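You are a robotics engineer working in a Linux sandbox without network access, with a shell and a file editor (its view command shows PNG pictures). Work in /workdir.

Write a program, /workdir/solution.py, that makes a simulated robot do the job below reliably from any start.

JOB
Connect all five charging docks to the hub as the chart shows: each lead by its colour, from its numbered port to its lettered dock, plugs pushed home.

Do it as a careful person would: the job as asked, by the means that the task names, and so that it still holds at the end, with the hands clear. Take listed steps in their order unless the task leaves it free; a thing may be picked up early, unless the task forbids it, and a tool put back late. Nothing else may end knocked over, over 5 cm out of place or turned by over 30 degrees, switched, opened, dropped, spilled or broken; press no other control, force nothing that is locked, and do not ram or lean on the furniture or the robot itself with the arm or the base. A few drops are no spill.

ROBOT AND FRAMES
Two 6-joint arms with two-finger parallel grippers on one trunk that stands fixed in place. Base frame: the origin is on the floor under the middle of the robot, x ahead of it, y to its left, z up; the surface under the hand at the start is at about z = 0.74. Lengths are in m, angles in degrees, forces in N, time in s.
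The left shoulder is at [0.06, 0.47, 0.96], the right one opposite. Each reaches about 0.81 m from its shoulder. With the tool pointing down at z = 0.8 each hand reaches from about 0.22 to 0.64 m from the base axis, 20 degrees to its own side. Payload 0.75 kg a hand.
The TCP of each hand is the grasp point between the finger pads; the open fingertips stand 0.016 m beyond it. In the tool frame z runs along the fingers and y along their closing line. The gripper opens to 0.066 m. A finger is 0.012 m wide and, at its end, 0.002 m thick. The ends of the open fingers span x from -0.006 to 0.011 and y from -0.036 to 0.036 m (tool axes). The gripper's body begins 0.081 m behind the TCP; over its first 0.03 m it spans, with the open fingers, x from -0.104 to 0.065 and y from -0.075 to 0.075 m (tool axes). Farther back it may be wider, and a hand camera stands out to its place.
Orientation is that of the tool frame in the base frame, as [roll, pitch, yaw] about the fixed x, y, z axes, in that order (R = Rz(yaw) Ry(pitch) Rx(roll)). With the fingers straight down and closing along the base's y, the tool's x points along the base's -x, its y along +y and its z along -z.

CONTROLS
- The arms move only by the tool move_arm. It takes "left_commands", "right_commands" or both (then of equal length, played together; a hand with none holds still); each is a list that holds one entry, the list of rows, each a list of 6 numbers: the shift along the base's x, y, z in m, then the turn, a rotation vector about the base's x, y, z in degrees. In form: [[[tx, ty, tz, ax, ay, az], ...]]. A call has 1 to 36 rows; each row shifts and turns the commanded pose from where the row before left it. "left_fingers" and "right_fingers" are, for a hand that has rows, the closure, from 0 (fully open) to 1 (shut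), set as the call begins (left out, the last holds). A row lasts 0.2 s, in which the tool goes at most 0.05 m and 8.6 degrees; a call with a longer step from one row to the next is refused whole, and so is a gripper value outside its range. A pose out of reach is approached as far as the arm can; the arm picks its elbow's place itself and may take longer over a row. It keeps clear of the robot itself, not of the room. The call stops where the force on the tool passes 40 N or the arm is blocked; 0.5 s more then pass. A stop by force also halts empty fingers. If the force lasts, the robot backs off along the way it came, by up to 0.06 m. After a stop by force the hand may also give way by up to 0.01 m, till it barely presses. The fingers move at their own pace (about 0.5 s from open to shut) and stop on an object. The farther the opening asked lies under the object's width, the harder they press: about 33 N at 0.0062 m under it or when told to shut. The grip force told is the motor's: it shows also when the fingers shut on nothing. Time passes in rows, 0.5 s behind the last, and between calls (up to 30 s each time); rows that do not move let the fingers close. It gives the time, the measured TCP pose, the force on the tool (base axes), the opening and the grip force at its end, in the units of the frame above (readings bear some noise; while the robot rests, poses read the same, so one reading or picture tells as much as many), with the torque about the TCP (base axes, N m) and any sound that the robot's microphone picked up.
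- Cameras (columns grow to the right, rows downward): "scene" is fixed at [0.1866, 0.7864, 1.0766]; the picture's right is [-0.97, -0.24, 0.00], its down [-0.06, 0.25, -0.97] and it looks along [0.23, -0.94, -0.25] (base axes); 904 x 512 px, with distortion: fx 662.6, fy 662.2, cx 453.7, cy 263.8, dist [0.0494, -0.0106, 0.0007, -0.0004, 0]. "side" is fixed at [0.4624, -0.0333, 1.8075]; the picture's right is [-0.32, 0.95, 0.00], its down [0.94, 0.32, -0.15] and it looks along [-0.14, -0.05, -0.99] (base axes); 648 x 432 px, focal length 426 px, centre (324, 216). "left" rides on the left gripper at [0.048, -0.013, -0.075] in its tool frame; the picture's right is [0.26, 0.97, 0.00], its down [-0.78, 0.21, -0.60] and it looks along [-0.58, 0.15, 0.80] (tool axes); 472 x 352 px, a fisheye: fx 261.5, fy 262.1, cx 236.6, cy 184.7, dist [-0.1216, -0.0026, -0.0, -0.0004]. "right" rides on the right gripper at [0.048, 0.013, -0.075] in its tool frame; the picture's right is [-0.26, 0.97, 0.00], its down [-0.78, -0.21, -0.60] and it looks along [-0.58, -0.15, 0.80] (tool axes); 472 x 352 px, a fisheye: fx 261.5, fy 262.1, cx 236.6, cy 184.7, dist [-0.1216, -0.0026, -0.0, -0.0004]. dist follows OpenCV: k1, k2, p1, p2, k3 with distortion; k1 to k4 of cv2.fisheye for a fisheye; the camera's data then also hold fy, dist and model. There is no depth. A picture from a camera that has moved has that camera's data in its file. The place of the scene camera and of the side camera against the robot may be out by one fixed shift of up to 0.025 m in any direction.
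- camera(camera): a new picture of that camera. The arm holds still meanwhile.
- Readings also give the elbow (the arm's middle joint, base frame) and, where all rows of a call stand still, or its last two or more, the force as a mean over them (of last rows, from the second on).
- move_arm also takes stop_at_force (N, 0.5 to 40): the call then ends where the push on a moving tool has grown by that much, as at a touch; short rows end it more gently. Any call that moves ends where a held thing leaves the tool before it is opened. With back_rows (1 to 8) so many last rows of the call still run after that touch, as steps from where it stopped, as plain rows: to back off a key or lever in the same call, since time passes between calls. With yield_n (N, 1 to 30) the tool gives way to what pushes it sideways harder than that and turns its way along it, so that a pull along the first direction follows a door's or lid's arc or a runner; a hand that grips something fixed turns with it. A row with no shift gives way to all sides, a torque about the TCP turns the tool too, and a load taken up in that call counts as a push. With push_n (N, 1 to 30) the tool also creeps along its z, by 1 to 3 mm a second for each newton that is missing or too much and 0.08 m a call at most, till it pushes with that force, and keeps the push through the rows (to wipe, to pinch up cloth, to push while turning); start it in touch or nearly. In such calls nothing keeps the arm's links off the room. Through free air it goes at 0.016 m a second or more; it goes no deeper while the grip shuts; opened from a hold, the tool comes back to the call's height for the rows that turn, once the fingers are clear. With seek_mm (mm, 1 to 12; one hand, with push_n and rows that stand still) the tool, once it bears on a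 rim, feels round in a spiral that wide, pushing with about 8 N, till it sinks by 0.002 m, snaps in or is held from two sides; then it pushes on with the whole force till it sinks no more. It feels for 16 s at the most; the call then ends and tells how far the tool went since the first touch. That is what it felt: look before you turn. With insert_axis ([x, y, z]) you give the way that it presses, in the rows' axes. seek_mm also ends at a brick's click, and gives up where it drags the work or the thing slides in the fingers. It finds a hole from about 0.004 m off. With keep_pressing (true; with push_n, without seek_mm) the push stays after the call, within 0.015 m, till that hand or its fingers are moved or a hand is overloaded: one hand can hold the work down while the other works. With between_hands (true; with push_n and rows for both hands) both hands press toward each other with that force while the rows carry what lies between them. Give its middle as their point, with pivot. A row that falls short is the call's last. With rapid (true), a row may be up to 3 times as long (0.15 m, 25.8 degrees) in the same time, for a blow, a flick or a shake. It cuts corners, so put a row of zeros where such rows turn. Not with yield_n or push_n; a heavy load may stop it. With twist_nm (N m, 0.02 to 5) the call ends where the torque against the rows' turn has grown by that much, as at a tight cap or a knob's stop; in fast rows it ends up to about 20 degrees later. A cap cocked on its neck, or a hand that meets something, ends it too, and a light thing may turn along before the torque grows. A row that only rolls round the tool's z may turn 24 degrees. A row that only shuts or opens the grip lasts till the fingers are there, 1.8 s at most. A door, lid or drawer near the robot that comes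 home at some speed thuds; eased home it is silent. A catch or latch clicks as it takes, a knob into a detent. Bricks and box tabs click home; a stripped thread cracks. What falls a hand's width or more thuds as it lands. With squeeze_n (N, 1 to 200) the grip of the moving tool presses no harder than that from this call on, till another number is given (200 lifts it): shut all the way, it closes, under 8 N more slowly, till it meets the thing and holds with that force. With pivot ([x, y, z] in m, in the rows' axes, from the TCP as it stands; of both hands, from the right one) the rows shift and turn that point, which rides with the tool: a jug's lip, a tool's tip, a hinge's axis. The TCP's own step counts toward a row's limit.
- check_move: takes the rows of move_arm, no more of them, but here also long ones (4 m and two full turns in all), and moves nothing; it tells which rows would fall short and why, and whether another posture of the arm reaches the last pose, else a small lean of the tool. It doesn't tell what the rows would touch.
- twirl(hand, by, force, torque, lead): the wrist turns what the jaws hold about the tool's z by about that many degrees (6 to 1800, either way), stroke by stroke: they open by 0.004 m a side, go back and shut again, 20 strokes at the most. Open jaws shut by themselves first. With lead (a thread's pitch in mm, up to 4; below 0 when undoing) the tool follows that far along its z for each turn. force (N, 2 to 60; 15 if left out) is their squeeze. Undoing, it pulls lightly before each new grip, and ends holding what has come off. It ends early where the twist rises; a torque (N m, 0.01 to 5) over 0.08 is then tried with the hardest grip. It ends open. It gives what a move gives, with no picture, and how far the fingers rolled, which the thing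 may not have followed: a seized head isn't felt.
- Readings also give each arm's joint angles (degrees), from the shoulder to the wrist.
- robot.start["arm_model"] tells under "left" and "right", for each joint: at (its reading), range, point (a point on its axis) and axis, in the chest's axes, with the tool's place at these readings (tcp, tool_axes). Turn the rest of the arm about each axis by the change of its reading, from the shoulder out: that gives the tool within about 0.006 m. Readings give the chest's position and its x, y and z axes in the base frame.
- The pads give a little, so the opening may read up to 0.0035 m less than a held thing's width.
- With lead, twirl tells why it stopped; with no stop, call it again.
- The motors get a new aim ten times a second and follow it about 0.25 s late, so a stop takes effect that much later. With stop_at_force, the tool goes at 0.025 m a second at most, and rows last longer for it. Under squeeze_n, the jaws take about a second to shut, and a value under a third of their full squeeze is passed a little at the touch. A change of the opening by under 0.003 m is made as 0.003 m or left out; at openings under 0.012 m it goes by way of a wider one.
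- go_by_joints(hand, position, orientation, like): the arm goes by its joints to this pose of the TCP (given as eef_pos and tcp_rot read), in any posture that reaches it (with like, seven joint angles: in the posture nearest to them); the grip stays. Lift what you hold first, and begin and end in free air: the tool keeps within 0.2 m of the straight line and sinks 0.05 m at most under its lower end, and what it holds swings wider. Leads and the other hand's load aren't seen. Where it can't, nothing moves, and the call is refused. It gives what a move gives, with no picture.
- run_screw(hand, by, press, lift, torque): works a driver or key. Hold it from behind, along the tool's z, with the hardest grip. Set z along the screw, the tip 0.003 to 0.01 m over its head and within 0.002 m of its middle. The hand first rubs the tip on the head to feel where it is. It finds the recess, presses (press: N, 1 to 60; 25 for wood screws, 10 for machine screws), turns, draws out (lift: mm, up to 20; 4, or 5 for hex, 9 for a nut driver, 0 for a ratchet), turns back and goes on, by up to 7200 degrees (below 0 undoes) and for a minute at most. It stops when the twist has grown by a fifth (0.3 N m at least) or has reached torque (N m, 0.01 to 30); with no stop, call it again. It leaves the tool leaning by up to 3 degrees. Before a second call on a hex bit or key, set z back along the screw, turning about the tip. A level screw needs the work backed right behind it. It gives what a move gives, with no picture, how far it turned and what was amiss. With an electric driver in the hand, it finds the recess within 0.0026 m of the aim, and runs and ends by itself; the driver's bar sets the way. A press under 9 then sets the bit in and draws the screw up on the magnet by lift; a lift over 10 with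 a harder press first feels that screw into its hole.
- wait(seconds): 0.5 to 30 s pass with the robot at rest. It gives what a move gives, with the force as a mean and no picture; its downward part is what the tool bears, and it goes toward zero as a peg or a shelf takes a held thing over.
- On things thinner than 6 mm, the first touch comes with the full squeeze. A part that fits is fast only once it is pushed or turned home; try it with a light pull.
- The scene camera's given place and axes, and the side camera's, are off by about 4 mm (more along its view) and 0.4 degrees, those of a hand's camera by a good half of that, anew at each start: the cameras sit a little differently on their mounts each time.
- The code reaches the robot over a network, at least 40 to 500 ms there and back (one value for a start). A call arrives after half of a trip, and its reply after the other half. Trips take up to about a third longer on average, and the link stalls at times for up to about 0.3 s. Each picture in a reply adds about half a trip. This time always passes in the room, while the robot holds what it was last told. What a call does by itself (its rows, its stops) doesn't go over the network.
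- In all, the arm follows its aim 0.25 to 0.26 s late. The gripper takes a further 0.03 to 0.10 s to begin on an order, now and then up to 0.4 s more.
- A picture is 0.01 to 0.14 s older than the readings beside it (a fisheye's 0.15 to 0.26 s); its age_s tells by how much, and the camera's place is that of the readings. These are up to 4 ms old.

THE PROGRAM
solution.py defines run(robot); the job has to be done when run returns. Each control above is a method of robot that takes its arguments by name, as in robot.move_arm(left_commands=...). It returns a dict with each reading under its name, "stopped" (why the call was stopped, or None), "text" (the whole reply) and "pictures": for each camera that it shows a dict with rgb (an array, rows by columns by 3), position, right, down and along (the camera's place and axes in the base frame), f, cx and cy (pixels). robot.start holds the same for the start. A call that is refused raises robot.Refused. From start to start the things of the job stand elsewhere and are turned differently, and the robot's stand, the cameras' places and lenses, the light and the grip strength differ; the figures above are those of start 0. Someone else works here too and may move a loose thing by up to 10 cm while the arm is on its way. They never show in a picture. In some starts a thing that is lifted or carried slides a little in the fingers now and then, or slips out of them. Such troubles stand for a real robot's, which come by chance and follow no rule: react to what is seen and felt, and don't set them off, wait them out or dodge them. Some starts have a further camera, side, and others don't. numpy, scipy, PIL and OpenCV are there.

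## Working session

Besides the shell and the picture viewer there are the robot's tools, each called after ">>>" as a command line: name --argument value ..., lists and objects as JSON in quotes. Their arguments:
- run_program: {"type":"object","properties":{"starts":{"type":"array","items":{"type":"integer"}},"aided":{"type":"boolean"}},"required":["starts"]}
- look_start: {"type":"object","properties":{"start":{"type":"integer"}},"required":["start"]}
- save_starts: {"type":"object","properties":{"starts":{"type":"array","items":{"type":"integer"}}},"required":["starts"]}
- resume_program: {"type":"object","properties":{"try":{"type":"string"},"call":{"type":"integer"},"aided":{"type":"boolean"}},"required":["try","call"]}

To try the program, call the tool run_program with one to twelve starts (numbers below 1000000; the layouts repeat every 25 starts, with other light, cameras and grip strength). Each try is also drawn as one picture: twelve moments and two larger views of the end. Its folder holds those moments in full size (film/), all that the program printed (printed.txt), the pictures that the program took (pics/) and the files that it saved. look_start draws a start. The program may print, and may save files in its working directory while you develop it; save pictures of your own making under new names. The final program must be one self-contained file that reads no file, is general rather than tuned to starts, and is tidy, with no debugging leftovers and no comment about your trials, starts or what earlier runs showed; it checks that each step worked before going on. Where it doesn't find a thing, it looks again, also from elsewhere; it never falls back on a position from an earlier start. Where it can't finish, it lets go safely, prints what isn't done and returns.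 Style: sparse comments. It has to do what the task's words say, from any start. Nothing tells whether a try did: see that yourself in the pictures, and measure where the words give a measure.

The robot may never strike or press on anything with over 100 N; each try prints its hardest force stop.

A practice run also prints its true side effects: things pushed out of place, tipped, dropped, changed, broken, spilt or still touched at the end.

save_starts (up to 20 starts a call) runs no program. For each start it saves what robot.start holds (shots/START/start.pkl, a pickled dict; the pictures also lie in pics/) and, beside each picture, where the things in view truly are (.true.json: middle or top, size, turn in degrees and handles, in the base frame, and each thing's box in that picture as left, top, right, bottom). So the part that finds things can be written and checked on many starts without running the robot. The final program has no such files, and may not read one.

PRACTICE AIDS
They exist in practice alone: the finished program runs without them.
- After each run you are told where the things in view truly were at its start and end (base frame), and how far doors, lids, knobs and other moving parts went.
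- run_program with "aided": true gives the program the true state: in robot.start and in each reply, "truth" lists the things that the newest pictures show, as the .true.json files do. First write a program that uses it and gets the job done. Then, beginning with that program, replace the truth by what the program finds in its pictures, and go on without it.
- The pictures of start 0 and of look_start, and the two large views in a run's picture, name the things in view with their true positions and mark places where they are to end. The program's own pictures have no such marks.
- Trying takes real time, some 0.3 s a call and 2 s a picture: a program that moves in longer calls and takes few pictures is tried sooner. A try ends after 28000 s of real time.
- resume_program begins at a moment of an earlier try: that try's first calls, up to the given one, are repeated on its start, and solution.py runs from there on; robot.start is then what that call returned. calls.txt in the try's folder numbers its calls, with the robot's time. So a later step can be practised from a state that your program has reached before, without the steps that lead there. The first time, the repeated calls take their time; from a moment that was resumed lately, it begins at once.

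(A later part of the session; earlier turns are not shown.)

View /workdir/v/a.png

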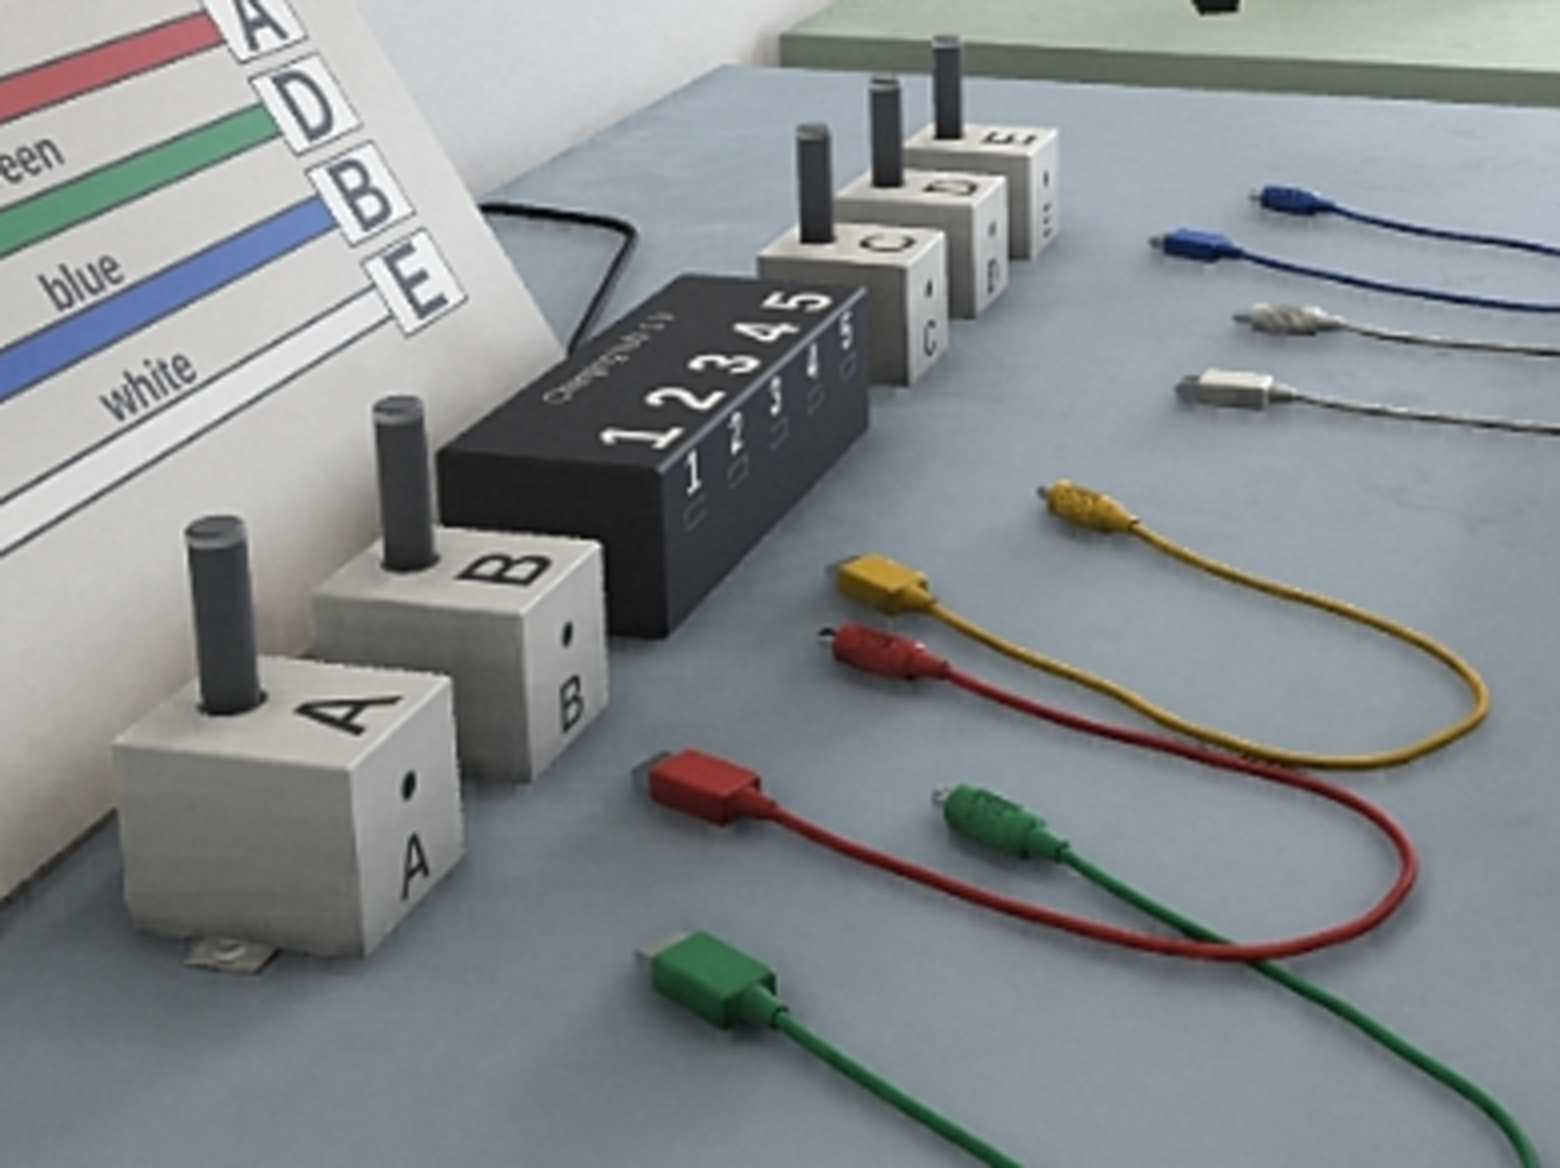

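View /workdir/v/b.png

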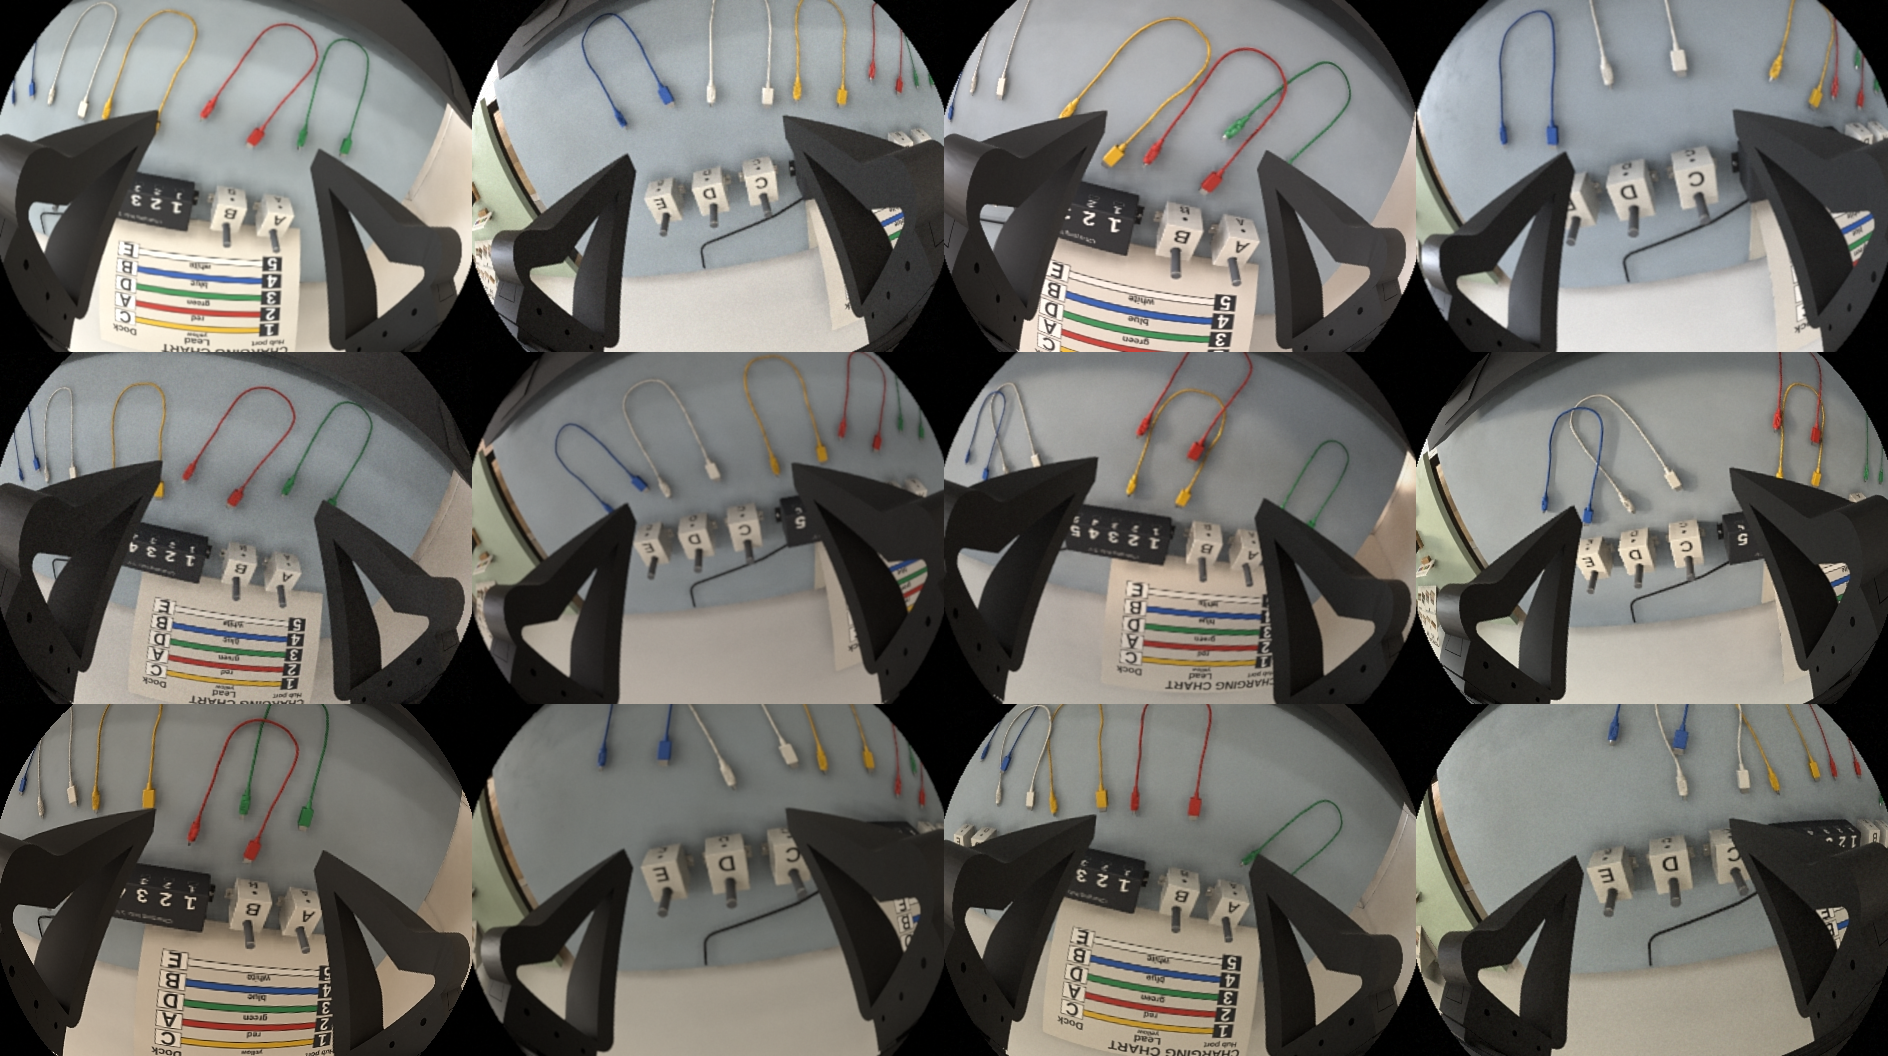

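>>> save_starts --starts '[12,13,14,15,16,17,18,19,20,21,22,23,24,25,26,1003]'

```text
shots/12: start.pkl, pics/000_scene.true.json, pics/000_right.true.json, pics/000_left.true.json, pics/000_side.true.json
shots/13: start.pkl, pics/000_scene.true.json, pics/000_right.true.json, pics/000_left.true.json, pics/000_side.true.json
shots/14: start.pkl, pics/000_scene.true.json, pics/000_right.true.json, pics/000_left.true.json, pics/000_side.true.json
shots/15: start.pkl, pics/000_scene.true.json, pics/000_right.true.json, pics/000_left.true.json, pics/000_side.true.json
shots/16: start.pkl, pics/000_scene.true.json, pics/000_right.true.json, pics/000_left.true.json, pics/000_side.true.json
shots/17: start.pkl, pics/000_scene.true.json, pics/000_right.true.json, pics/000_left.true.json, pics/000_side.true.json
shots/18: start.pkl, pics/000_scene.true.json, pics/000_right.true.json, pics/000_left.true.json, pics/000_side.true.json
shots/19: start.pkl, pics/000_scene.true.json, pics/000_right.true.json, pics/000_left.true.json, pics/000_side.true.json
shots/20: start.pkl, pics/000_scene.true.json, pics/000_right.true.json, pics/000_left.true.json, pics/000_side.true.json
shots/21: start.pkl, pics/000_scene.true.json, pics/000_right.true.json, pics/000_left.true.json, pics/000_side.true.json
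shots/22: start.pkl, pics/000_scene.true.json, pics/000_right.true.json, pics/000_left.true.json, pics/000_side.true.json
shots/23: start.pkl, pics/000_scene.true.json, pics/000_right.true.json, pics/000_left.true.json, pics/000_side.true.json
shots/24: start.pkl, pics/000_scene.true.json, pics/000_right.true.json, pics/000_left.true.json, pics/000_side.true.json
shots/25: start.pkl, pics/000_scene.true.json, pics/000_right.true.json, pics/000_left.true.json, pics/000_side.true.json
shots/26: start.pkl, pics/000_scene.true.json, pics/000_right.true.json, pics/000_left.true.json, pics/000_side.true.json
shots/1003: start.pkl, pics/000_scene.true.json, pics/000_right.true.json, pics/000_left.true.json, pics/000_side.true.json
```

```bash
cd /workdir; cat > solution.py <<'EOF'
import numpy as np, time, pickle
from scipy.spatial.transform import Rotation as Rot

def run(robot):
    st = robot.start
    cmd = {h: [np.array(st[h+'_eef_pos']), Rot.from_euler('xyz', st[h+'_tcp_rot'], degrees=True)] for h in ('left','right')}
    log=[]
    def go(h, p, R, fingers=None, step=0.03, **kw):
        p0, R0 = cmd[h]
        d = np.array(p) - p0
        rv = (R * R0.inv()).as_rotvec(degrees=True)
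        n = int(max(1, np.ceil(np.linalg.norm(d)/step), np.ceil(np.linalg.norm(rv)/6)))
        rows = [list(d/n)+list(rv/n)]*n
        a = {h+'_commands': [rows]}
        if fingers is not None: a[h+'_fingers'] = fingers
        r = robot.move_arm(**a, **kw)
        cmd[h] = [np.array(p), R]
        print('go', h, np.round(p,4), '->', r[h+'_eef_pos'], r[h+'_tcp_rot'], r[h+'_wrist_force'], r['stopped'], list(r.get('pictures',{})), r['time'])
        return r
    def down(yaw=0, pitch=0):
        return Rot.from_euler('z', yaw, degrees=True)*Rot.from_euler('y', pitch, degrees=True)*Rot.from_euler('xyz',[180,0,180],degrees=True)
    r = go('left', [0.40,0.10,0.90], down())
    print(r['text']); print(r.keys())
    r = robot.camera(camera='left'); print(r['text']); print(r.keys())
    r = go('left', [0.46,0.0,0.83], down(), fingers=0.75); robot.camera(camera='left')
    r = go('left', [0.48,-0.03,0.79], down()); robot.camera(camera='left')
    r = go('left', [0.50,-0.03,0.775], down()); robot.camera(camera='left'); robot.camera(camera='scene')
    r = go('left', [0.47,-0.03,0.79], down(0,-30)); robot.camera(camera='left'); robot.camera(camera='scene')
    r = go('left', [0.47,0.10,0.79], down(0,-30)); robot.camera(camera='left')
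    r = go('left', [0.49,0.10,0.785], down(0,0)); robot.camera(camera='left')
    r = go('left', [0.42,0.122,0.79], down(0,0), fingers=0.4); robot.camera(camera='left')
    r = go('left', [0.39,0.037,0.785], down(0,0), fingers=0.4); robot.camera(camera='left')
    r = go('left', [0.45,0.15,0.95], down(0,0), fingers=0.0); robot.camera(camera='left')
    print(robot.check_move(left_commands=[[[0.05,-0.4,-0.17,0,0,0]]])['text'])
    print(robot.check_move(right_commands=[[[0.2,0.35,-0.28,0,0,0]]])['text'])
EOF
```

```text
(no output)
```

>>> run_program --starts '[0]' --aided true

```text
start 0: the program ran to its end; ended at 18 s after 24 calls; force stops 0; side effects: none; picture: runs/003_start0/film.png
truly, at the start (base frame, m): red lead middle [0.288, 0.118, 0.742]; red flat plug middle [0.413, 0.122, 0.745], turned -109.0 degrees; red round plug middle [0.383, 0.037, 0.746], turned -109.0 degrees; blue lead middle [0.261, -0.404, 0.742]; blue flat plug middle [0.369, -0.341, 0.745], turned -81.0 degrees; blue round plug middle [0.384, -0.43, 0.746], turned -81.0 degrees; yellow lead middle [0.306, -0.061, 0.742]; yellow flat plug middle [0.43, -0.044, 0.745], turned -103.0 degrees; yellow round plug middle [0.409, -0.132, 0.746], turned -104.0 degrees; green lead middle [0.273, 0.232, 0.742]; green flat plug middle [0.386, 0.288, 0.745], turned -85.0 degrees; green round plug middle [0.394, 0.198, 0.746], turned -85.0 degrees; white lead middle [0.285, -0.197, 0.742]; white flat plug middle [0.41, -0.184, 0.745], turned -105.0 degrees; white round plug middle [0.387, -0.271, 0.746], turned -105.0 degrees; docked battery middle [0.572, -0.225, 0.805], turned -90.0 degrees
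truly, at the end (base frame, m): red lead middle [0.288, 0.118, 0.742]; red flat plug middle [0.413, 0.122, 0.745], turned -109.0 degrees; red round plug middle [0.383, 0.037, 0.746], turned -109.0 degrees; blue lead middle [0.261, -0.404, 0.742]; blue flat plug middle [0.369, -0.341, 0.745], turned -81.0 degrees; blue round plug middle [0.384, -0.43, 0.746], turned -81.0 degrees; yellow lead middle [0.306, -0.061, 0.742]; yellow flat plug middle [0.43, -0.044, 0.745], turned -103.0 degrees; yellow round plug middle [0.409, -0.132, 0.746], turned -104.0 degrees; green lead middle [0.273, 0.232, 0.742]; green flat plug middle [0.386, 0.288, 0.745], turned -85.0 degrees; green round plug middle [0.394, 0.198, 0.746], turned -85.0 degrees; white lead middle [0.285, -0.197, 0.742]; white flat plug middle [0.41, -0.184, 0.745], turned -105.0 degrees; white round plug middle [0.387, -0.271, 0.746], turned -105.0 degrees; docked battery middle [0.572, 0.2, 0.805], turned -90.0 degrees
0
time: 2.0
left_eef_pos: [0.3975, 0.1011, 0.9076]
left_tcp_rot: [-179.4, 0.1, -179.7]
left_wrist_force: [-0.2, -0.5, 2.1]
left_torque: [0.04, 0.0, 0.04]
left_width: 0.066
left_finger_force: 0.0
left_joint angles: [47.4, 31.6, 0.0, 73.2, 0.4, 74.7, 47.6]
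left_elbow: [0.2012, 0.3171, 1.184]
right_eef_pos: [0.3287, -0.259, 1.0631]
right_tcp_rot: [-179.3, -0.9, -180.0]
right_wrist_force: [-0.5, 1.3, 1.4]
right_torque: [-0.02, 0.01, -0.04]
right_width: 0.066
right_finger_force: 0.0
right_joint angles: [38.1, -2.7, 0.0, 92.6, 0.0, 91.2, 38.1]
right_elbow: [0.0959, -0.442, 1.2621]
left joints allow a turn about the tool's z of: [220.0, -120.0]
chest position: [-0.0002, -0.0, 0.9601]
chest axes: [[1.0, 0.0, 0.0], [0.0, 1.0, 0.0], [0.0, 0.0, 1.0]]
dict_keys(['stopped', 'text', 'time', 'left_eef_pos', 'left_tcp_rot', 'left_wrist_force', 'left_torque', 'left_width', 'left_finger_force', 'left_joint angles', 'left_elbow', 'right_eef_pos', 'right_tcp_rot', 'right_wrist_force', 'right_torque', 'right_width', 'right_finger_force', 'right_joint angles', 'right_elbow', "left joints allow a turn about the tool's z of", 'chest position', 'chest axes', 'truth', 'pictures'])
taken
dict_keys(['stopped', 'text', 'taken', 'truth', 'pictures'])
go left [0.46 0.   0.83] -> [0.4544, 0.0152, 0.8439] [-179.2, 0.2, -179.8] [-4.0, 4.5, 3.5] None [] 4.0
go left [ 0.48 -0.03  0.79] -> [0.4572, 0.0119, 0.8468] [-178.4, 1.0, -179.7] [-0.3, 0.6, 3.3] None [] 5.1
go left [ 0.5   -0.03   0.775] -> [0.4557, 0.0131, 0.8377] [-179.0, 0.4, -179.8] [-0.7, -0.5, 2.1] None [] 6.1
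go left [ 0.47 -0.03  0.79] -> [0.424, 0.0156, 0.8335] [179.4, 29.4, 179.1] [3.9, -6.7, -1.7] None [] 8.3
go left [0.47 0.1  0.79] -> [0.4227, 0.1421, 0.8414] [179.9, 29.7, 179.1] [2.9, -3.1, -1.0] None [] 10.4
go left [0.49  0.1   0.785] -> [0.4402, 0.1437, 0.8433] [-179.4, 0.1, 179.8] [-4.5, 2.9, 0.4] None [] 12.3
go left [0.42  0.122 0.79 ] -> [0.3751, 0.1665, 0.8451] [-179.8, -0.3, 179.8] [3.7, -3.2, -1.5] None [] 13.8
go left [0.39  0.037 0.785] -> [0.3417, 0.0838, 0.8442] [-179.6, 0.2, 179.7] [-3.0, 3.8, 0.0] None [] 15.4
go left [0.45 0.15 0.95] -> [0.406, 0.1906, 0.9994] [180.0, -0.9, -180.0] [-0.4, -0.3, -1.9] None [] 17.7
left hand would fall short: row 1 (row 1: the arm is stretched; short by 0.246 m and 0.0 degrees; no clear posture reaches the last pose from here)
right hand would fall short: row 1 (row 1: the arm is stretched; short by 0.173 m and 0.0 degrees; no clear posture reaches the last pose from here)
```

```bash
cd /workdir; ls runs/003_start0 runs/003_start0/pics; cat runs/003_start0/calls.txt | cut -c1-200 | head -8; head -c 1500 runs/003_start0/printed.txt; python3 -c "
import cv2,numpy as np,glob
fs=sorted(glob.glob('runs/003_start0/pics/*_left.png'))[1:10]
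print(fs)
ims=[cv2.resize(cv2.imread(f)[::-1,::-1],None,fx=1.35,fy=1.35) for f in fs]
rows=[np.hstack(ims[i:i+3]) for i in range(0,9,3)]
cv2.imwrite(f'v/b.png',np.vstack(rows))
"
```

```text
runs/003_start0:
calls.txt
film
film.png
pics
printed.txt
solution.py

runs/003_start0/pics:
000_left.json
000_left.png
000_right.json
000_right.png
000_scene.json
000_scene.png
000_side.json
000_side.png
002_left.json
002_left.png
004_left.json
004_left.png
007_left.json
007_left.png
009_left.json
009_left.png
010_scene.json
010_scene.png
012_left.json
012_left.png
013_scene.json
013_scene.png
015_left.json
015_left.png
017_left.json
017_left.png
020_left.json
020_left.png
022_left.json
022_left.png
024_left.json
024_left.png
1 2.0 s move_arm
2 2.2 s camera
3 4.0 s move_arm
4 4.1 s camera
5 5.1 s move_arm
6 5.2 s camera
7 6.1 s move_arm
8 6.3 s camera
go left [0.4 0.1 0.9] -> [0.3975, 0.1011, 0.9076] [-179.4, 0.1, -179.7] [-0.2, -0.5, 2.1] None [] 2.0
time: 2.0
left_eef_pos: [0.3975, 0.1011, 0.9076]
left_tcp_rot: [-179.4, 0.1, -179.7]
left_wrist_force: [-0.2, -0.5, 2.1]
left_torque: [0.04, 0.0, 0.04]
left_width: 0.066
left_finger_force: 0.0
left_joint angles: [47.4, 31.6, 0.0, 73.2, 0.4, 74.7, 47.6]
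left_elbow: [0.2012, 0.3171, 1.184]
right_eef_pos: [0.3287, -0.259, 1.0631]
right_tcp_rot: [-179.3, -0.9, -180.0]
right_wrist_force: [-0.5, 1.3, 1.4]
right_torque: [-0.02, 0.01, -0.04]
right_width: 0.066
right_finger_force: 0.0
right_joint angles: [38.1, -2.7, 0.0, 92.6, 0.0, 91.2, 38.1]
right_elbow: [0.0959, -0.442, 1.2621]
left joints allow a turn about the tool's z of: [220.0, -120.0]
chest position: [-0.0002, -0.0, 0.9601]
chest axes: [[1.0, 0.0, 0.0], [0.0, 1.0, 0.0], [0.0, 0.0, 1.0]]
dict_keys(['stopped', 'text', 'time', 'left_eef_pos', 'left_tcp_rot', 'left_wrist_force', 'left_torque', 'left_width', 'left_finger_force', 'left_joint angles', 'left_elbow', 'right_eef_pos', 'right_tcp_rot', 'right_wrist_force', 'right_torque', 'right_width', 'right_finger_force', 'right_joint angles', 'right_elbow', "left joints allow a turn about the tool's z of", 'chest position', 'chest axes', 'truth', 'pictures'])
taken
dict_keys(['stopped', 'text', 'taken', 'truth', 'pictures'])
go left [0.46 0.   0.83] -> [0.4544, 0.0152, 0.8439] [-179.2, 0.2, -179.8] [-4.0, 4.5, 3.5] None [] 4.0
go left [ 0.48 -0.03  0.79] -> [0.4572, 0.0119, 0.8468]['runs/003_start0/pics/002_left.png', 'runs/003_start0/pics/004_left.png', 'runs/003_start0/pics/007_left.png', 'runs/003_start0/pics/009_left.png', 'runs/003_start0/pics/012_left.png', 'runs/003_start0/pics/015_left.png', 'runs/003_start0/pics/017_left.png', 'runs/003_start0/pics/020_left.png', 'runs/003_start0/pics/022_left.png']
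```

View /workdir/v/b.png

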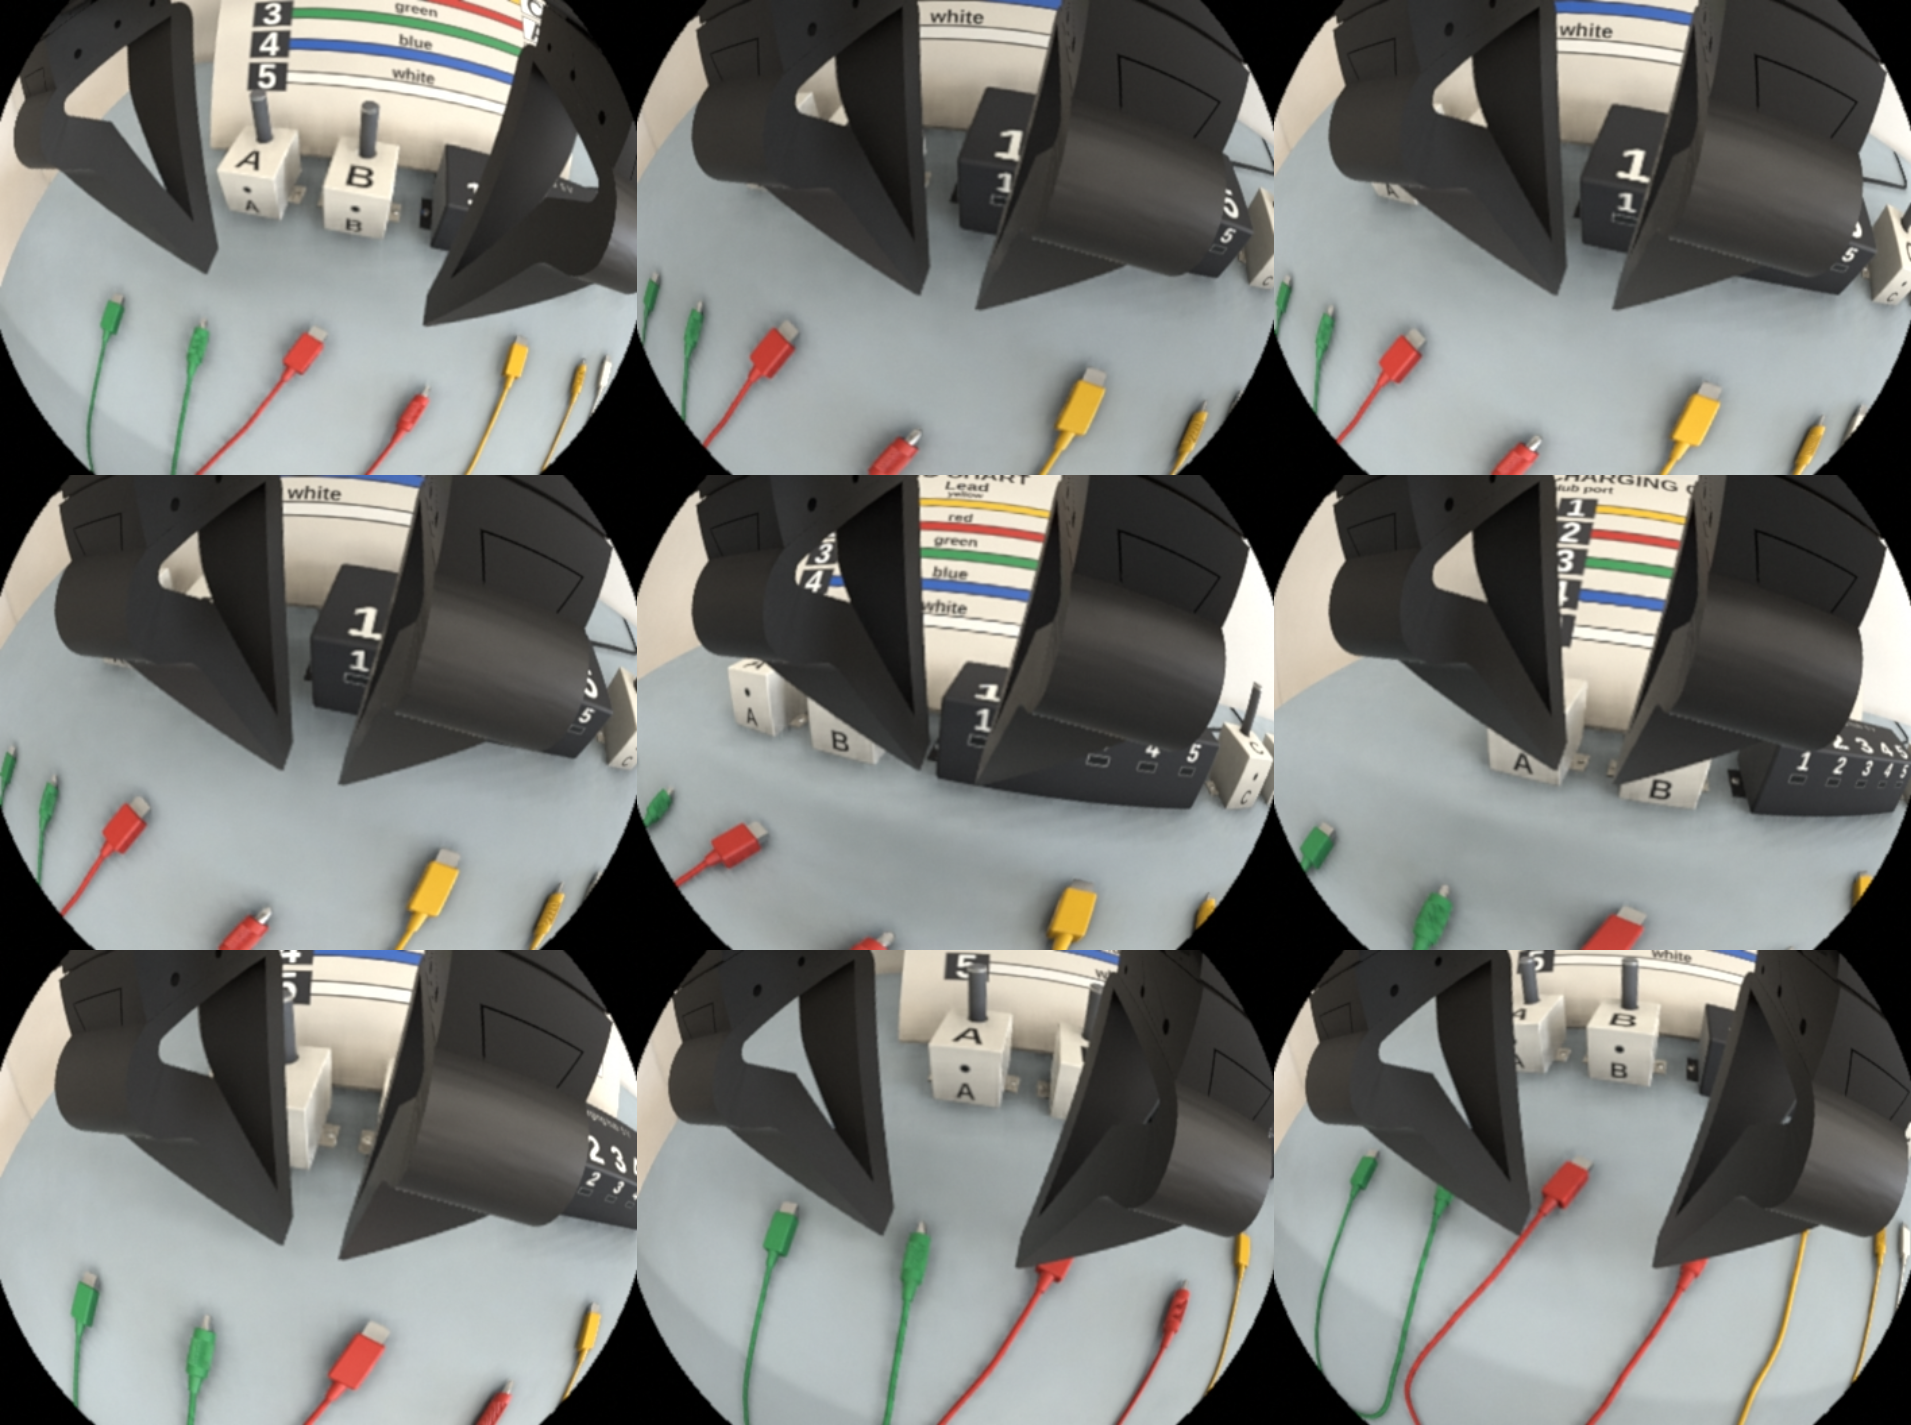

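```bash
cd /workdir; cat > probe_base.py <<'EOF'
import numpy as np, time, pickle
from scipy.spatial.transform import Rotation as Rot
def down(yaw=0, pitch=0, roll=0):
    return Rot.from_euler('z', yaw, degrees=True)*Rot.from_euler('x', roll, degrees=True)*Rot.from_euler('y', -pitch, degrees=True)*Rot.from_euler('xyz',[180,0,180],degrees=True)
class P:
    def __init__(s, robot):
        s.robot=robot; st=robot.start; s.last=st; s.log=[]; s.n=0
        s.cmd = {h: [np.array(st[h+'_eef_pos']), Rot.from_euler('xyz', st[h+'_tcp_rot'], degrees=True)] for h in ('left','right')}
    def go(s, h, p, R=None, fingers=None, step=0.03, hold=0, quiet=False, **kw):
        p0, R0 = s.cmd[h]
        if R is None: R=R0
        d = np.array(p) - p0
        rv = (R * R0.inv()).as_rotvec(degrees=True)
        n = int(max(1, np.ceil(np.linalg.norm(d)/step), np.ceil(np.linalg.norm(rv)/6)))
        rows = [list(d/n)+list(rv/n)]*n+[[0]*6]*hold
        a = {h+'_commands': [rows]}
        if fingers is not None: a[h+'_fingers'] = fingers
        r = s.robot.move_arm(**a, **kw); s.n+=1
        s.cmd[h] = [np.array(p), R]; s.last=r
        e=(Rot.from_euler('xyz', r[h+'_tcp_rot'], degrees=True)*R.inv()).as_rotvec(degrees=True)
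        if not quiet: print(s.n, h[0], np.round(p,4), 'err', np.round((np.array(r[h+'_eef_pos'])-p)*1000,1), np.round(e,1), 'F', r[h+'_wrist_force'], 'w', r[h+'_width'], r[h+'_finger_force'], r['stopped'] or '')
        return r
    def rel(s,h,d,**kw):
        return s.go(h,s.cmd[h][0]+np.array(d),**kw)
    def pic(s, c):
        r=s.robot.camera(camera=c); s.n+=1
        s.log.append(dict(n=s.n,cam=c,pic=r['pictures'][c],truth=r.get('truth'),read={k:v for k,v in s.last.items() if k not in('pictures','truth')}))
        return r
    def save(s):
        pickle.dump(dict(log=s.log,arm=s.robot.start.get('arm_model')),open('log.pkl','wb'))
EOF
cat probe_base.py > solution.py; cat >> solution.py <<'EOF'
def run(robot):
    p=P(robot)
    h='right'
    p.go(h,[0.42,-0.15,0.86],down(0,35))
    for i in range(2): p.rel(h,[0,0,0])
    p.go(h,[0.48,-0.10,0.79],down(0,35))
    for ax in (1,2,0):
        for sgn in (1,-1):
            for i in range(6):
                d=np.zeros(3); d[ax]=0.002*sgn
                p.rel(h,d)
    for y in (-0.05,-0.12,-0.2,-0.3,-0.38):
        p.go(h,[0.49,y,0.785],down(0,35),hold=2,quiet=True); p.pic(h)
        p.go(h,[0.46,y,0.83],down(0,20),hold=2,quiet=True); p.pic(h)
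        p.go(h,[0.40,y,0.80],down(20,35),hold=2,quiet=True); p.pic(h)
        p.go(h,[0.40,y,0.90],down(-20,20),hold=2,quiet=True); p.pic(h)
    p.go(h,[0.35,-0.35,0.98],down(0,10),hold=2); p.pic(h)
    h='left'
    p.go(h,[0.42,0.1,0.9],down(0,35))
    for y in (0.02,0.1,0.2):
        p.go(h,[0.49,y,0.785],down(0,35),hold=2,quiet=True); p.pic(h)
        p.go(h,[0.44,y,0.83],down(0,20),hold=2,quiet=True); p.pic(h)
        p.go(h,[0.40,y,0.80],down(20,35),hold=2,quiet=True); p.pic(h)
        p.go(h,[0.40,y,0.90],down(-20,20),hold=2,quiet=True); p.pic(h)
    p.go(h,[0.36,0.15,0.95],down(0,30),hold=2); p.pic(h)
    p.save()
EOF
```

```text
(no output)
```

>>> run_program --starts '[0]' --aided true

```text
start 0: the program ran to its end; ended at 117 s after 109 calls; force stops 1, the hardest at 43 N; side effects: none; picture: runs/004_start0/film.png
truly, at the start (base frame, m): red lead middle [0.288, 0.118, 0.742]; red flat plug middle [0.413, 0.122, 0.745], turned -109.0 degrees; red round plug middle [0.383, 0.037, 0.746], turned -109.0 degrees; blue lead middle [0.261, -0.404, 0.742]; blue flat plug middle [0.369, -0.341, 0.745], turned -81.0 degrees; blue round plug middle [0.384, -0.43, 0.746], turned -81.0 degrees; yellow lead middle [0.306, -0.061, 0.742]; yellow flat plug middle [0.43, -0.044, 0.745], turned -103.0 degrees; yellow round plug middle [0.409, -0.132, 0.746], turned -104.0 degrees; green lead middle [0.273, 0.232, 0.742]; green flat plug middle [0.386, 0.288, 0.745], turned -85.0 degrees; green round plug middle [0.394, 0.198, 0.746], turned -85.0 degrees; white lead middle [0.285, -0.197, 0.742]; white flat plug middle [0.41, -0.184, 0.745], turned -105.0 degrees; white round plug middle [0.387, -0.271, 0.746], turned -105.0 degrees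; docked battery middle [0.572, -0.225, 0.805], turned -90.0 degrees
truly, at the end (base frame, m): red lead middle [0.288, 0.118, 0.742]; red flat plug middle [0.413, 0.122, 0.745], turned -109.0 degrees; red round plug middle [0.383, 0.037, 0.746], turned -109.0 degrees; blue lead middle [0.261, -0.404, 0.742]; blue flat plug middle [0.369, -0.341, 0.745], turned -81.0 degrees; blue round plug middle [0.384, -0.43, 0.746], turned -81.0 degrees; yellow lead middle [0.306, -0.061, 0.742]; yellow flat plug middle [0.43, -0.044, 0.745], turned -103.0 degrees; yellow round plug middle [0.409, -0.132, 0.746], turned -104.0 degrees; green lead middle [0.273, 0.232, 0.742]; green flat plug middle [0.386, 0.288, 0.745], turned -85.0 degrees; green round plug middle [0.394, 0.198, 0.746], turned -85.0 degrees; white lead middle [0.285, -0.197, 0.742]; white flat plug middle [0.41, -0.184, 0.745], turned -105.0 degrees; white round plug middle [0.387, -0.271, 0.746], turned -105.0 degrees; docked battery middle [0.572, 0.2, 0.805], turned -90.0 degrees
.7] [-0.7  0.4  0.7] F [3.1, 4.6, -4.3] w 0.066 0.1 
19 r [ 0.48  -0.1    0.796] err [ -6.7  -3.2 -14.7] [-0.9  0.6  0.6] F [1.7, 3.1, -3.1] w 0.066 0.0 
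20 r [ 0.48  -0.1    0.798] err [ -6.5  -3.3 -14.6] [-0.8  0.5  0.4] F [2.8, 3.7, -3.8] w 0.066 0.1 
21 r [ 0.48 -0.1   0.8 ] err [ -6.1  -3.  -14.3] [-0.7  0.5  0.5] F [2.9, 3.7, -3.1] w 0.066 0.2 
22 r [ 0.48  -0.1    0.802] err [ -6.3  -3.1 -14.5] [-0.8  0.5  0.5] F [2.4, 3.5, -3.2] w 0.066 0.2 
23 r [ 0.48 -0.1   0.8 ] err [ -6.3  -3.2 -12.4] [-0.8  0.5  0.5] F [1.7, 3.5, -3.2] w 0.066 0.1 
24 r [ 0.48  -0.1    0.798] err [ -6.1  -3.2 -10.2] [-0.8  0.5  0.5] F [1.0, 1.8, -0.8] w 0.066 0.1 
25 r [ 0.48  -0.1    0.796] err [-5.9 -2.8 -7.9] [-0.7  0.4  0.7] F [-0.6, -1.0, 0.6] w 0.066 0.0 
26 r [ 0.48  -0.1    0.794] err [-5.3 -1.9 -5.3] [-0.5  0.1  0.8] F [0.1, 0.3, 1.1] w 0.066 0.0 
27 r [ 0.48  -0.1    0.792] err [-4.7 -1.4 -3. ] [-0.3 -0.   0.8] F [-1.3, -1.0, 1.7] w 0.066 0.2 
28 r [ 0.48 -0.1   0.79] err [-4.3 -1.1 -1.2] [-0.2 -0.2  0.7] F [-0.4, -0.7, 1.8] w 0.066 0.1 
29 r [ 0.482 -0.1    0.79 ] err [-6.6 -1.4 -4.1] [-0.3 -0.   0.7] F [-4.4, -4.3, 1.2] w 0.066 0.0 
30 r [ 0.484 -0.1    0.79 ] err [-6.9 -2.  -3.8] [-0.3 -0.   0.6] F [-3.3, -2.9, 1.3] w 0.066 0.0 
31 r [ 0.486 -0.1    0.79 ] err [-7.5 -2.  -3.6] [-0.2 -0.   0.7] F [-3.7, -3.9, 1.1] w 0.066 0.1 
32 r [ 0.488 -0.1    0.79 ] err [-7.4 -2.  -3.7] [-0.2 -0.   0.7] F [-3.0, -2.6, 1.9] w 0.066 0.0 
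33 r [ 0.49 -0.1   0.79] err [-7.4 -2.1 -3.6] [-0.2 -0.   0.6] F [-4.1, -3.6, 1.8] w 0.066 0.0 
34 r [ 0.492 -0.1    0.79 ] err [-6.7 -2.2 -3.6] [-0.2  0.1  0.7] F [-3.6, -2.5, 1.9] w 0.066 0.0 
35 r [ 0.49 -0.1   0.79] err [-4.4 -2.3 -3.6] [-0.2 -0.   0.6] F [0.1, 0.1, 0.6] w 0.066 0.0 
36 r [ 0.488 -0.1    0.79 ] err [-2.2 -2.6 -3.6] [-0.2 -0.1  0.5] F [1.4, 1.2, 0.5] w 0.066 0.0 
37 r [ 0.486 -0.1    0.79 ] err [-1.9 -5.  -6. ] [-0.3  0.1  0.3] F [1.6, 2.2, 0.0] w 0.066 0.0 
38 r [ 0.484 -0.1    0.79 ] err [-1.3 -6.8 -8.2] [-0.5  0.2  0.2] F [2.7, 2.3, -1.1] w 0.066 0.0 
39 r [ 0.482 -0.1    0.79 ] err [-1.6 -7.  -9.7] [-0.7  0.3  0.1] F [3.3, 2.7, -0.3] w 0.066 0.1 
40 r [ 0.48 -0.1   0.79] err [ -2.6  -7.7 -11.9] [-0.9  0.5  0.2] F [3.8, 3.8, -1.7] w 0.066 0.0 
81 r [ 0.35 -0.35  0.98] err [29.4  5.4  1.2] [-1.5  7.1 -3.5] F [-0.8, -0.3, -2.7] w 0.066 0.0 
83 l [0.42 0.1  0.9 ] err [-3.4  0.8  6.9] [-0.7  0.1 -1. ] F [0.7, -0.7, 1.2] w 0.066 0.1 
108 l [0.36 0.15 0.95] err [-2.3  6.4 -3. ] [ 0.3  0.3 -0.5] F [-0.4, 1.0, -1.5] w 0.066 0.1
```

```bash
cd /workdir; ls runs; ls runs/*start0 | tail
```

```text
003_start0
004_start0
solution.py

runs/004_start0:
calls.txt
film
film.png
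log.pkl
pics
printed.txt
solution.py
```

```bash
cd /workdir; head -19 runs/004_start0/printed.txt; python3 -c "
import cv2,numpy as np,glob,pickle
L=pickle.load(open('runs/004_start0/log.pkl','rb'))['log']
for i,l in enumerate(L):
    h=l['cam']; r=l['read']; print(i,l['n'],h,r[h+'_eef_pos'],r[h+'_tcp_rot'],r['stopped'])
ims=[l['pic']['rgb'][::-1,::-1,::-1].copy() for l in L[:16]]
rows=[np.hstack(ims[i:i+4]) for i in range(0,16,4)]
cv2.imwrite(f'v/b.png',np.vstack(rows))
"
```

```text
1 r [ 0.42 -0.15  0.86] err [-2.  -5.2  0.7] [-0. -0.  0.] F [1.0, -0.3, 1.3] w 0.066 0.0 
2 r [ 0.42 -0.15  0.86] err [-0.8 -4.6  1. ] [ 0.1 -0.3  0.2] F [0.6, -0.9, 0.8] w 0.066 0.1 
3 r [ 0.42 -0.15  0.86] err [-0.9 -4.6  0.9] [ 0.1 -0.3  0.2] F [-0.3, -0.6, 1.0] w 0.066 0.1 
4 r [ 0.48 -0.1   0.79] err [-7.7 -5.  -3.3] [-0.3  0.1  0.6] F [-3.7, -3.0, 0.7] w 0.066 0.1 
5 r [ 0.48  -0.098  0.79 ] err [-5.4 -4.4 -3.3] [-0.2 -0.   0.6] F [-3.3, -3.7, 1.5] w 0.066 0.1 
6 r [ 0.48  -0.096  0.79 ] err [-4.3 -5.8 -3.3] [-0.2 -0.   0.3] F [-3.8, -4.3, 1.1] w 0.066 0.1 
7 r [ 0.48  -0.094  0.79 ] err [-4.1 -7.6 -3.9] [-0.3 -0.   0.3] F [-2.9, -3.7, 2.4] w 0.066 0.1 
8 r [ 0.48  -0.092  0.79 ] err [-2.7 -8.3 -3.8] [-0.2 -0.  -0.1] F [-3.4, -4.7, 1.4] w 0.066 0.1 
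9 r [ 0.48 -0.09  0.79] err [-2.4 -7.6 -4.1] [-0.2 -0.  -0.1] F [-2.8, -3.0, 1.1] w 0.066 0.1 
10 r [ 0.48  -0.088  0.79 ] err [-1.9 -8.  -4.3] [-0.2 -0.  -0.2] F [-3.6, -5.0, 1.3] w 0.066 0.1 
11 r [ 0.48 -0.09  0.79] err [-2.  -5.2 -4.3] [-0.1 -0.   0. ] F [-1.4, -1.5, 0.5] w 0.066 0.1 
12 r [ 0.48  -0.092  0.79 ] err [-2.3 -3.5 -4.9] [-0.2 -0.   0.3] F [1.7, 2.6, 0.0] w 0.066 0.0 
13 r [ 0.48  -0.094  0.79 ] err [-3.5 -2.5 -6.6] [-0.4 -0.   0.6] F [1.9, 2.2, -0.2] w 0.066 0.2 
14 r [ 0.48  -0.096  0.79 ] err [-4.7 -1.8 -8.4] [-0.6  0.2  0.7] F [2.3, 3.7, -1.7] w 0.066 0.0 
15 r [ 0.48  -0.098  0.79 ] err [ -6.2  -1.5 -11. ] [-0.7  0.3  0.9] F [2.5, 4.0, -1.6] w 0.066 0.1 
16 r [ 0.48 -0.1   0.79] err [ -7.3  -1.5 -13. ] [-1.   0.5  0.9] F [2.6, 3.9, -2.2] w 0.066 0.0 
17 r [ 0.48  -0.1    0.792] err [ -6.4  -2.2 -14.2] [-0.9  0.5  0.8] F [3.1, 4.5, -3.4] w 0.066 0.1 
18 r [ 0.48  -0.1    0.794] err [ -6.2  -2.4 -13.7] [-0.7  0.4  0.7] F [3.1, 4.6, -4.3] w 0.066 0.1 
19 r [ 0.48  -0.1    0.796] err [ -6.7  -3.2 -14.7] [-0.9  0.6  0.6] F [1.7, 3.1, -3.1] w 0.066 0.0 
0 42 right [0.4845, -0.0557, 0.7786] [-179.6, 35.0, -179.7] None
1 44 right [0.4496, -0.0545, 0.8098] [-178.2, 19.0, -179.2] None
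2 46 right [0.399, -0.0571, 0.7873] [-178.9, 34.3, -159.3] None
3 48 right [0.3965, -0.0546, 0.8758] [-179.9, 23.1, 168.3] None
4 50 right [0.4864, -0.1205, 0.7643] [-178.6, 37.9, -171.1] None
5 52 right [0.4498, -0.1262, 0.7938] [-179.8, 21.4, -172.2] None
6 54 right [0.3982, -0.1263, 0.7734] [-178.5, 36.9, -151.9] None
7 56 right [0.3957, -0.1274, 0.8685] [-178.9, 22.7, 168.6] None
8 58 right [0.4859, -0.1992, 0.7677] [-178.8, 37.9, -171.2] None
9 60 right [0.4492, -0.2036, 0.7992] [179.8, 21.7, -172.2] None
10 62 right [0.3977, -0.2033, 0.7769] [-178.9, 37.0, -151.7] None
11 64 right [0.3963, -0.2064, 0.8713] [-179.2, 22.6, 167.9] None
12 66 right [0.4876, -0.2981, 0.7675] [-179.0, 37.9, -171.4] None
13 68 right [0.451, -0.3021, 0.8021] [179.5, 21.4, -172.3] None
14 70 right [0.4299, -0.3041, 0.7931] [179.0, 28.9, -164.3] None
15 72 right [0.4277, -0.3059, 0.8886] [-178.4, 14.1, 157.0] None
16 74 right [0.5135, -0.3718, 0.7877] [-179.7, 29.0, 178.2] stopped in row 8 (right hand): the force on the tool passed its limit at 43 N (the readings are from after the stop); the commanded pose is now the measured one
17 76 right [0.48, -0.3689, 0.8254] [-179.0, 13.2, 178.7] None
18 78 right [0.428, -0.3667, 0.8044] [180.0, 27.9, -162.4] None
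19 80 right [0.4274, -0.3742, 0.9017] [-178.1, 13.2, 157.5] None
20 82 right [0.3794, -0.3446, 0.9812] [-178.3, 2.9, 176.7] None
21 85 left [0.484, 0.0232, 0.7823] [-179.7, 35.0, 179.3] None
22 87 left [0.435, 0.0296, 0.8119] [178.8, 19.2, 179.7] None
23 89 left [0.3992, 0.0247, 0.8026] [-179.7, 35.4, -160.8] None
24 91 left [0.3925, 0.0231, 0.8854] [179.8, 18.6, 159.3] None
25 93 left [0.4872, 0.1014, 0.79] [-179.1, 35.1, 179.4] None
26 95 left [0.4362, 0.109, 0.8193] [179.6, 19.2, 179.9] None
27 97 left [0.3994, 0.1041, 0.804] [-179.6, 35.6, -160.4] None
28 99 left [0.3935, 0.1038, 0.8891] [179.9, 18.7, 159.6] None
29 101 left [0.4871, 0.2004, 0.7905] [-178.8, 35.4, 179.5] None
30 103 left [0.434, 0.2086, 0.8225] [179.9, 19.0, -179.7] None
31 105 left [0.4002, 0.2016, 0.8068] [-178.8, 35.8, -160.0] None
32 107 left [0.3934, 0.2036, 0.8936] [-179.4, 18.8, 159.7] None
33 109 left [0.3577, 0.1564, 0.947] [179.7, 29.7, 179.4] None
```

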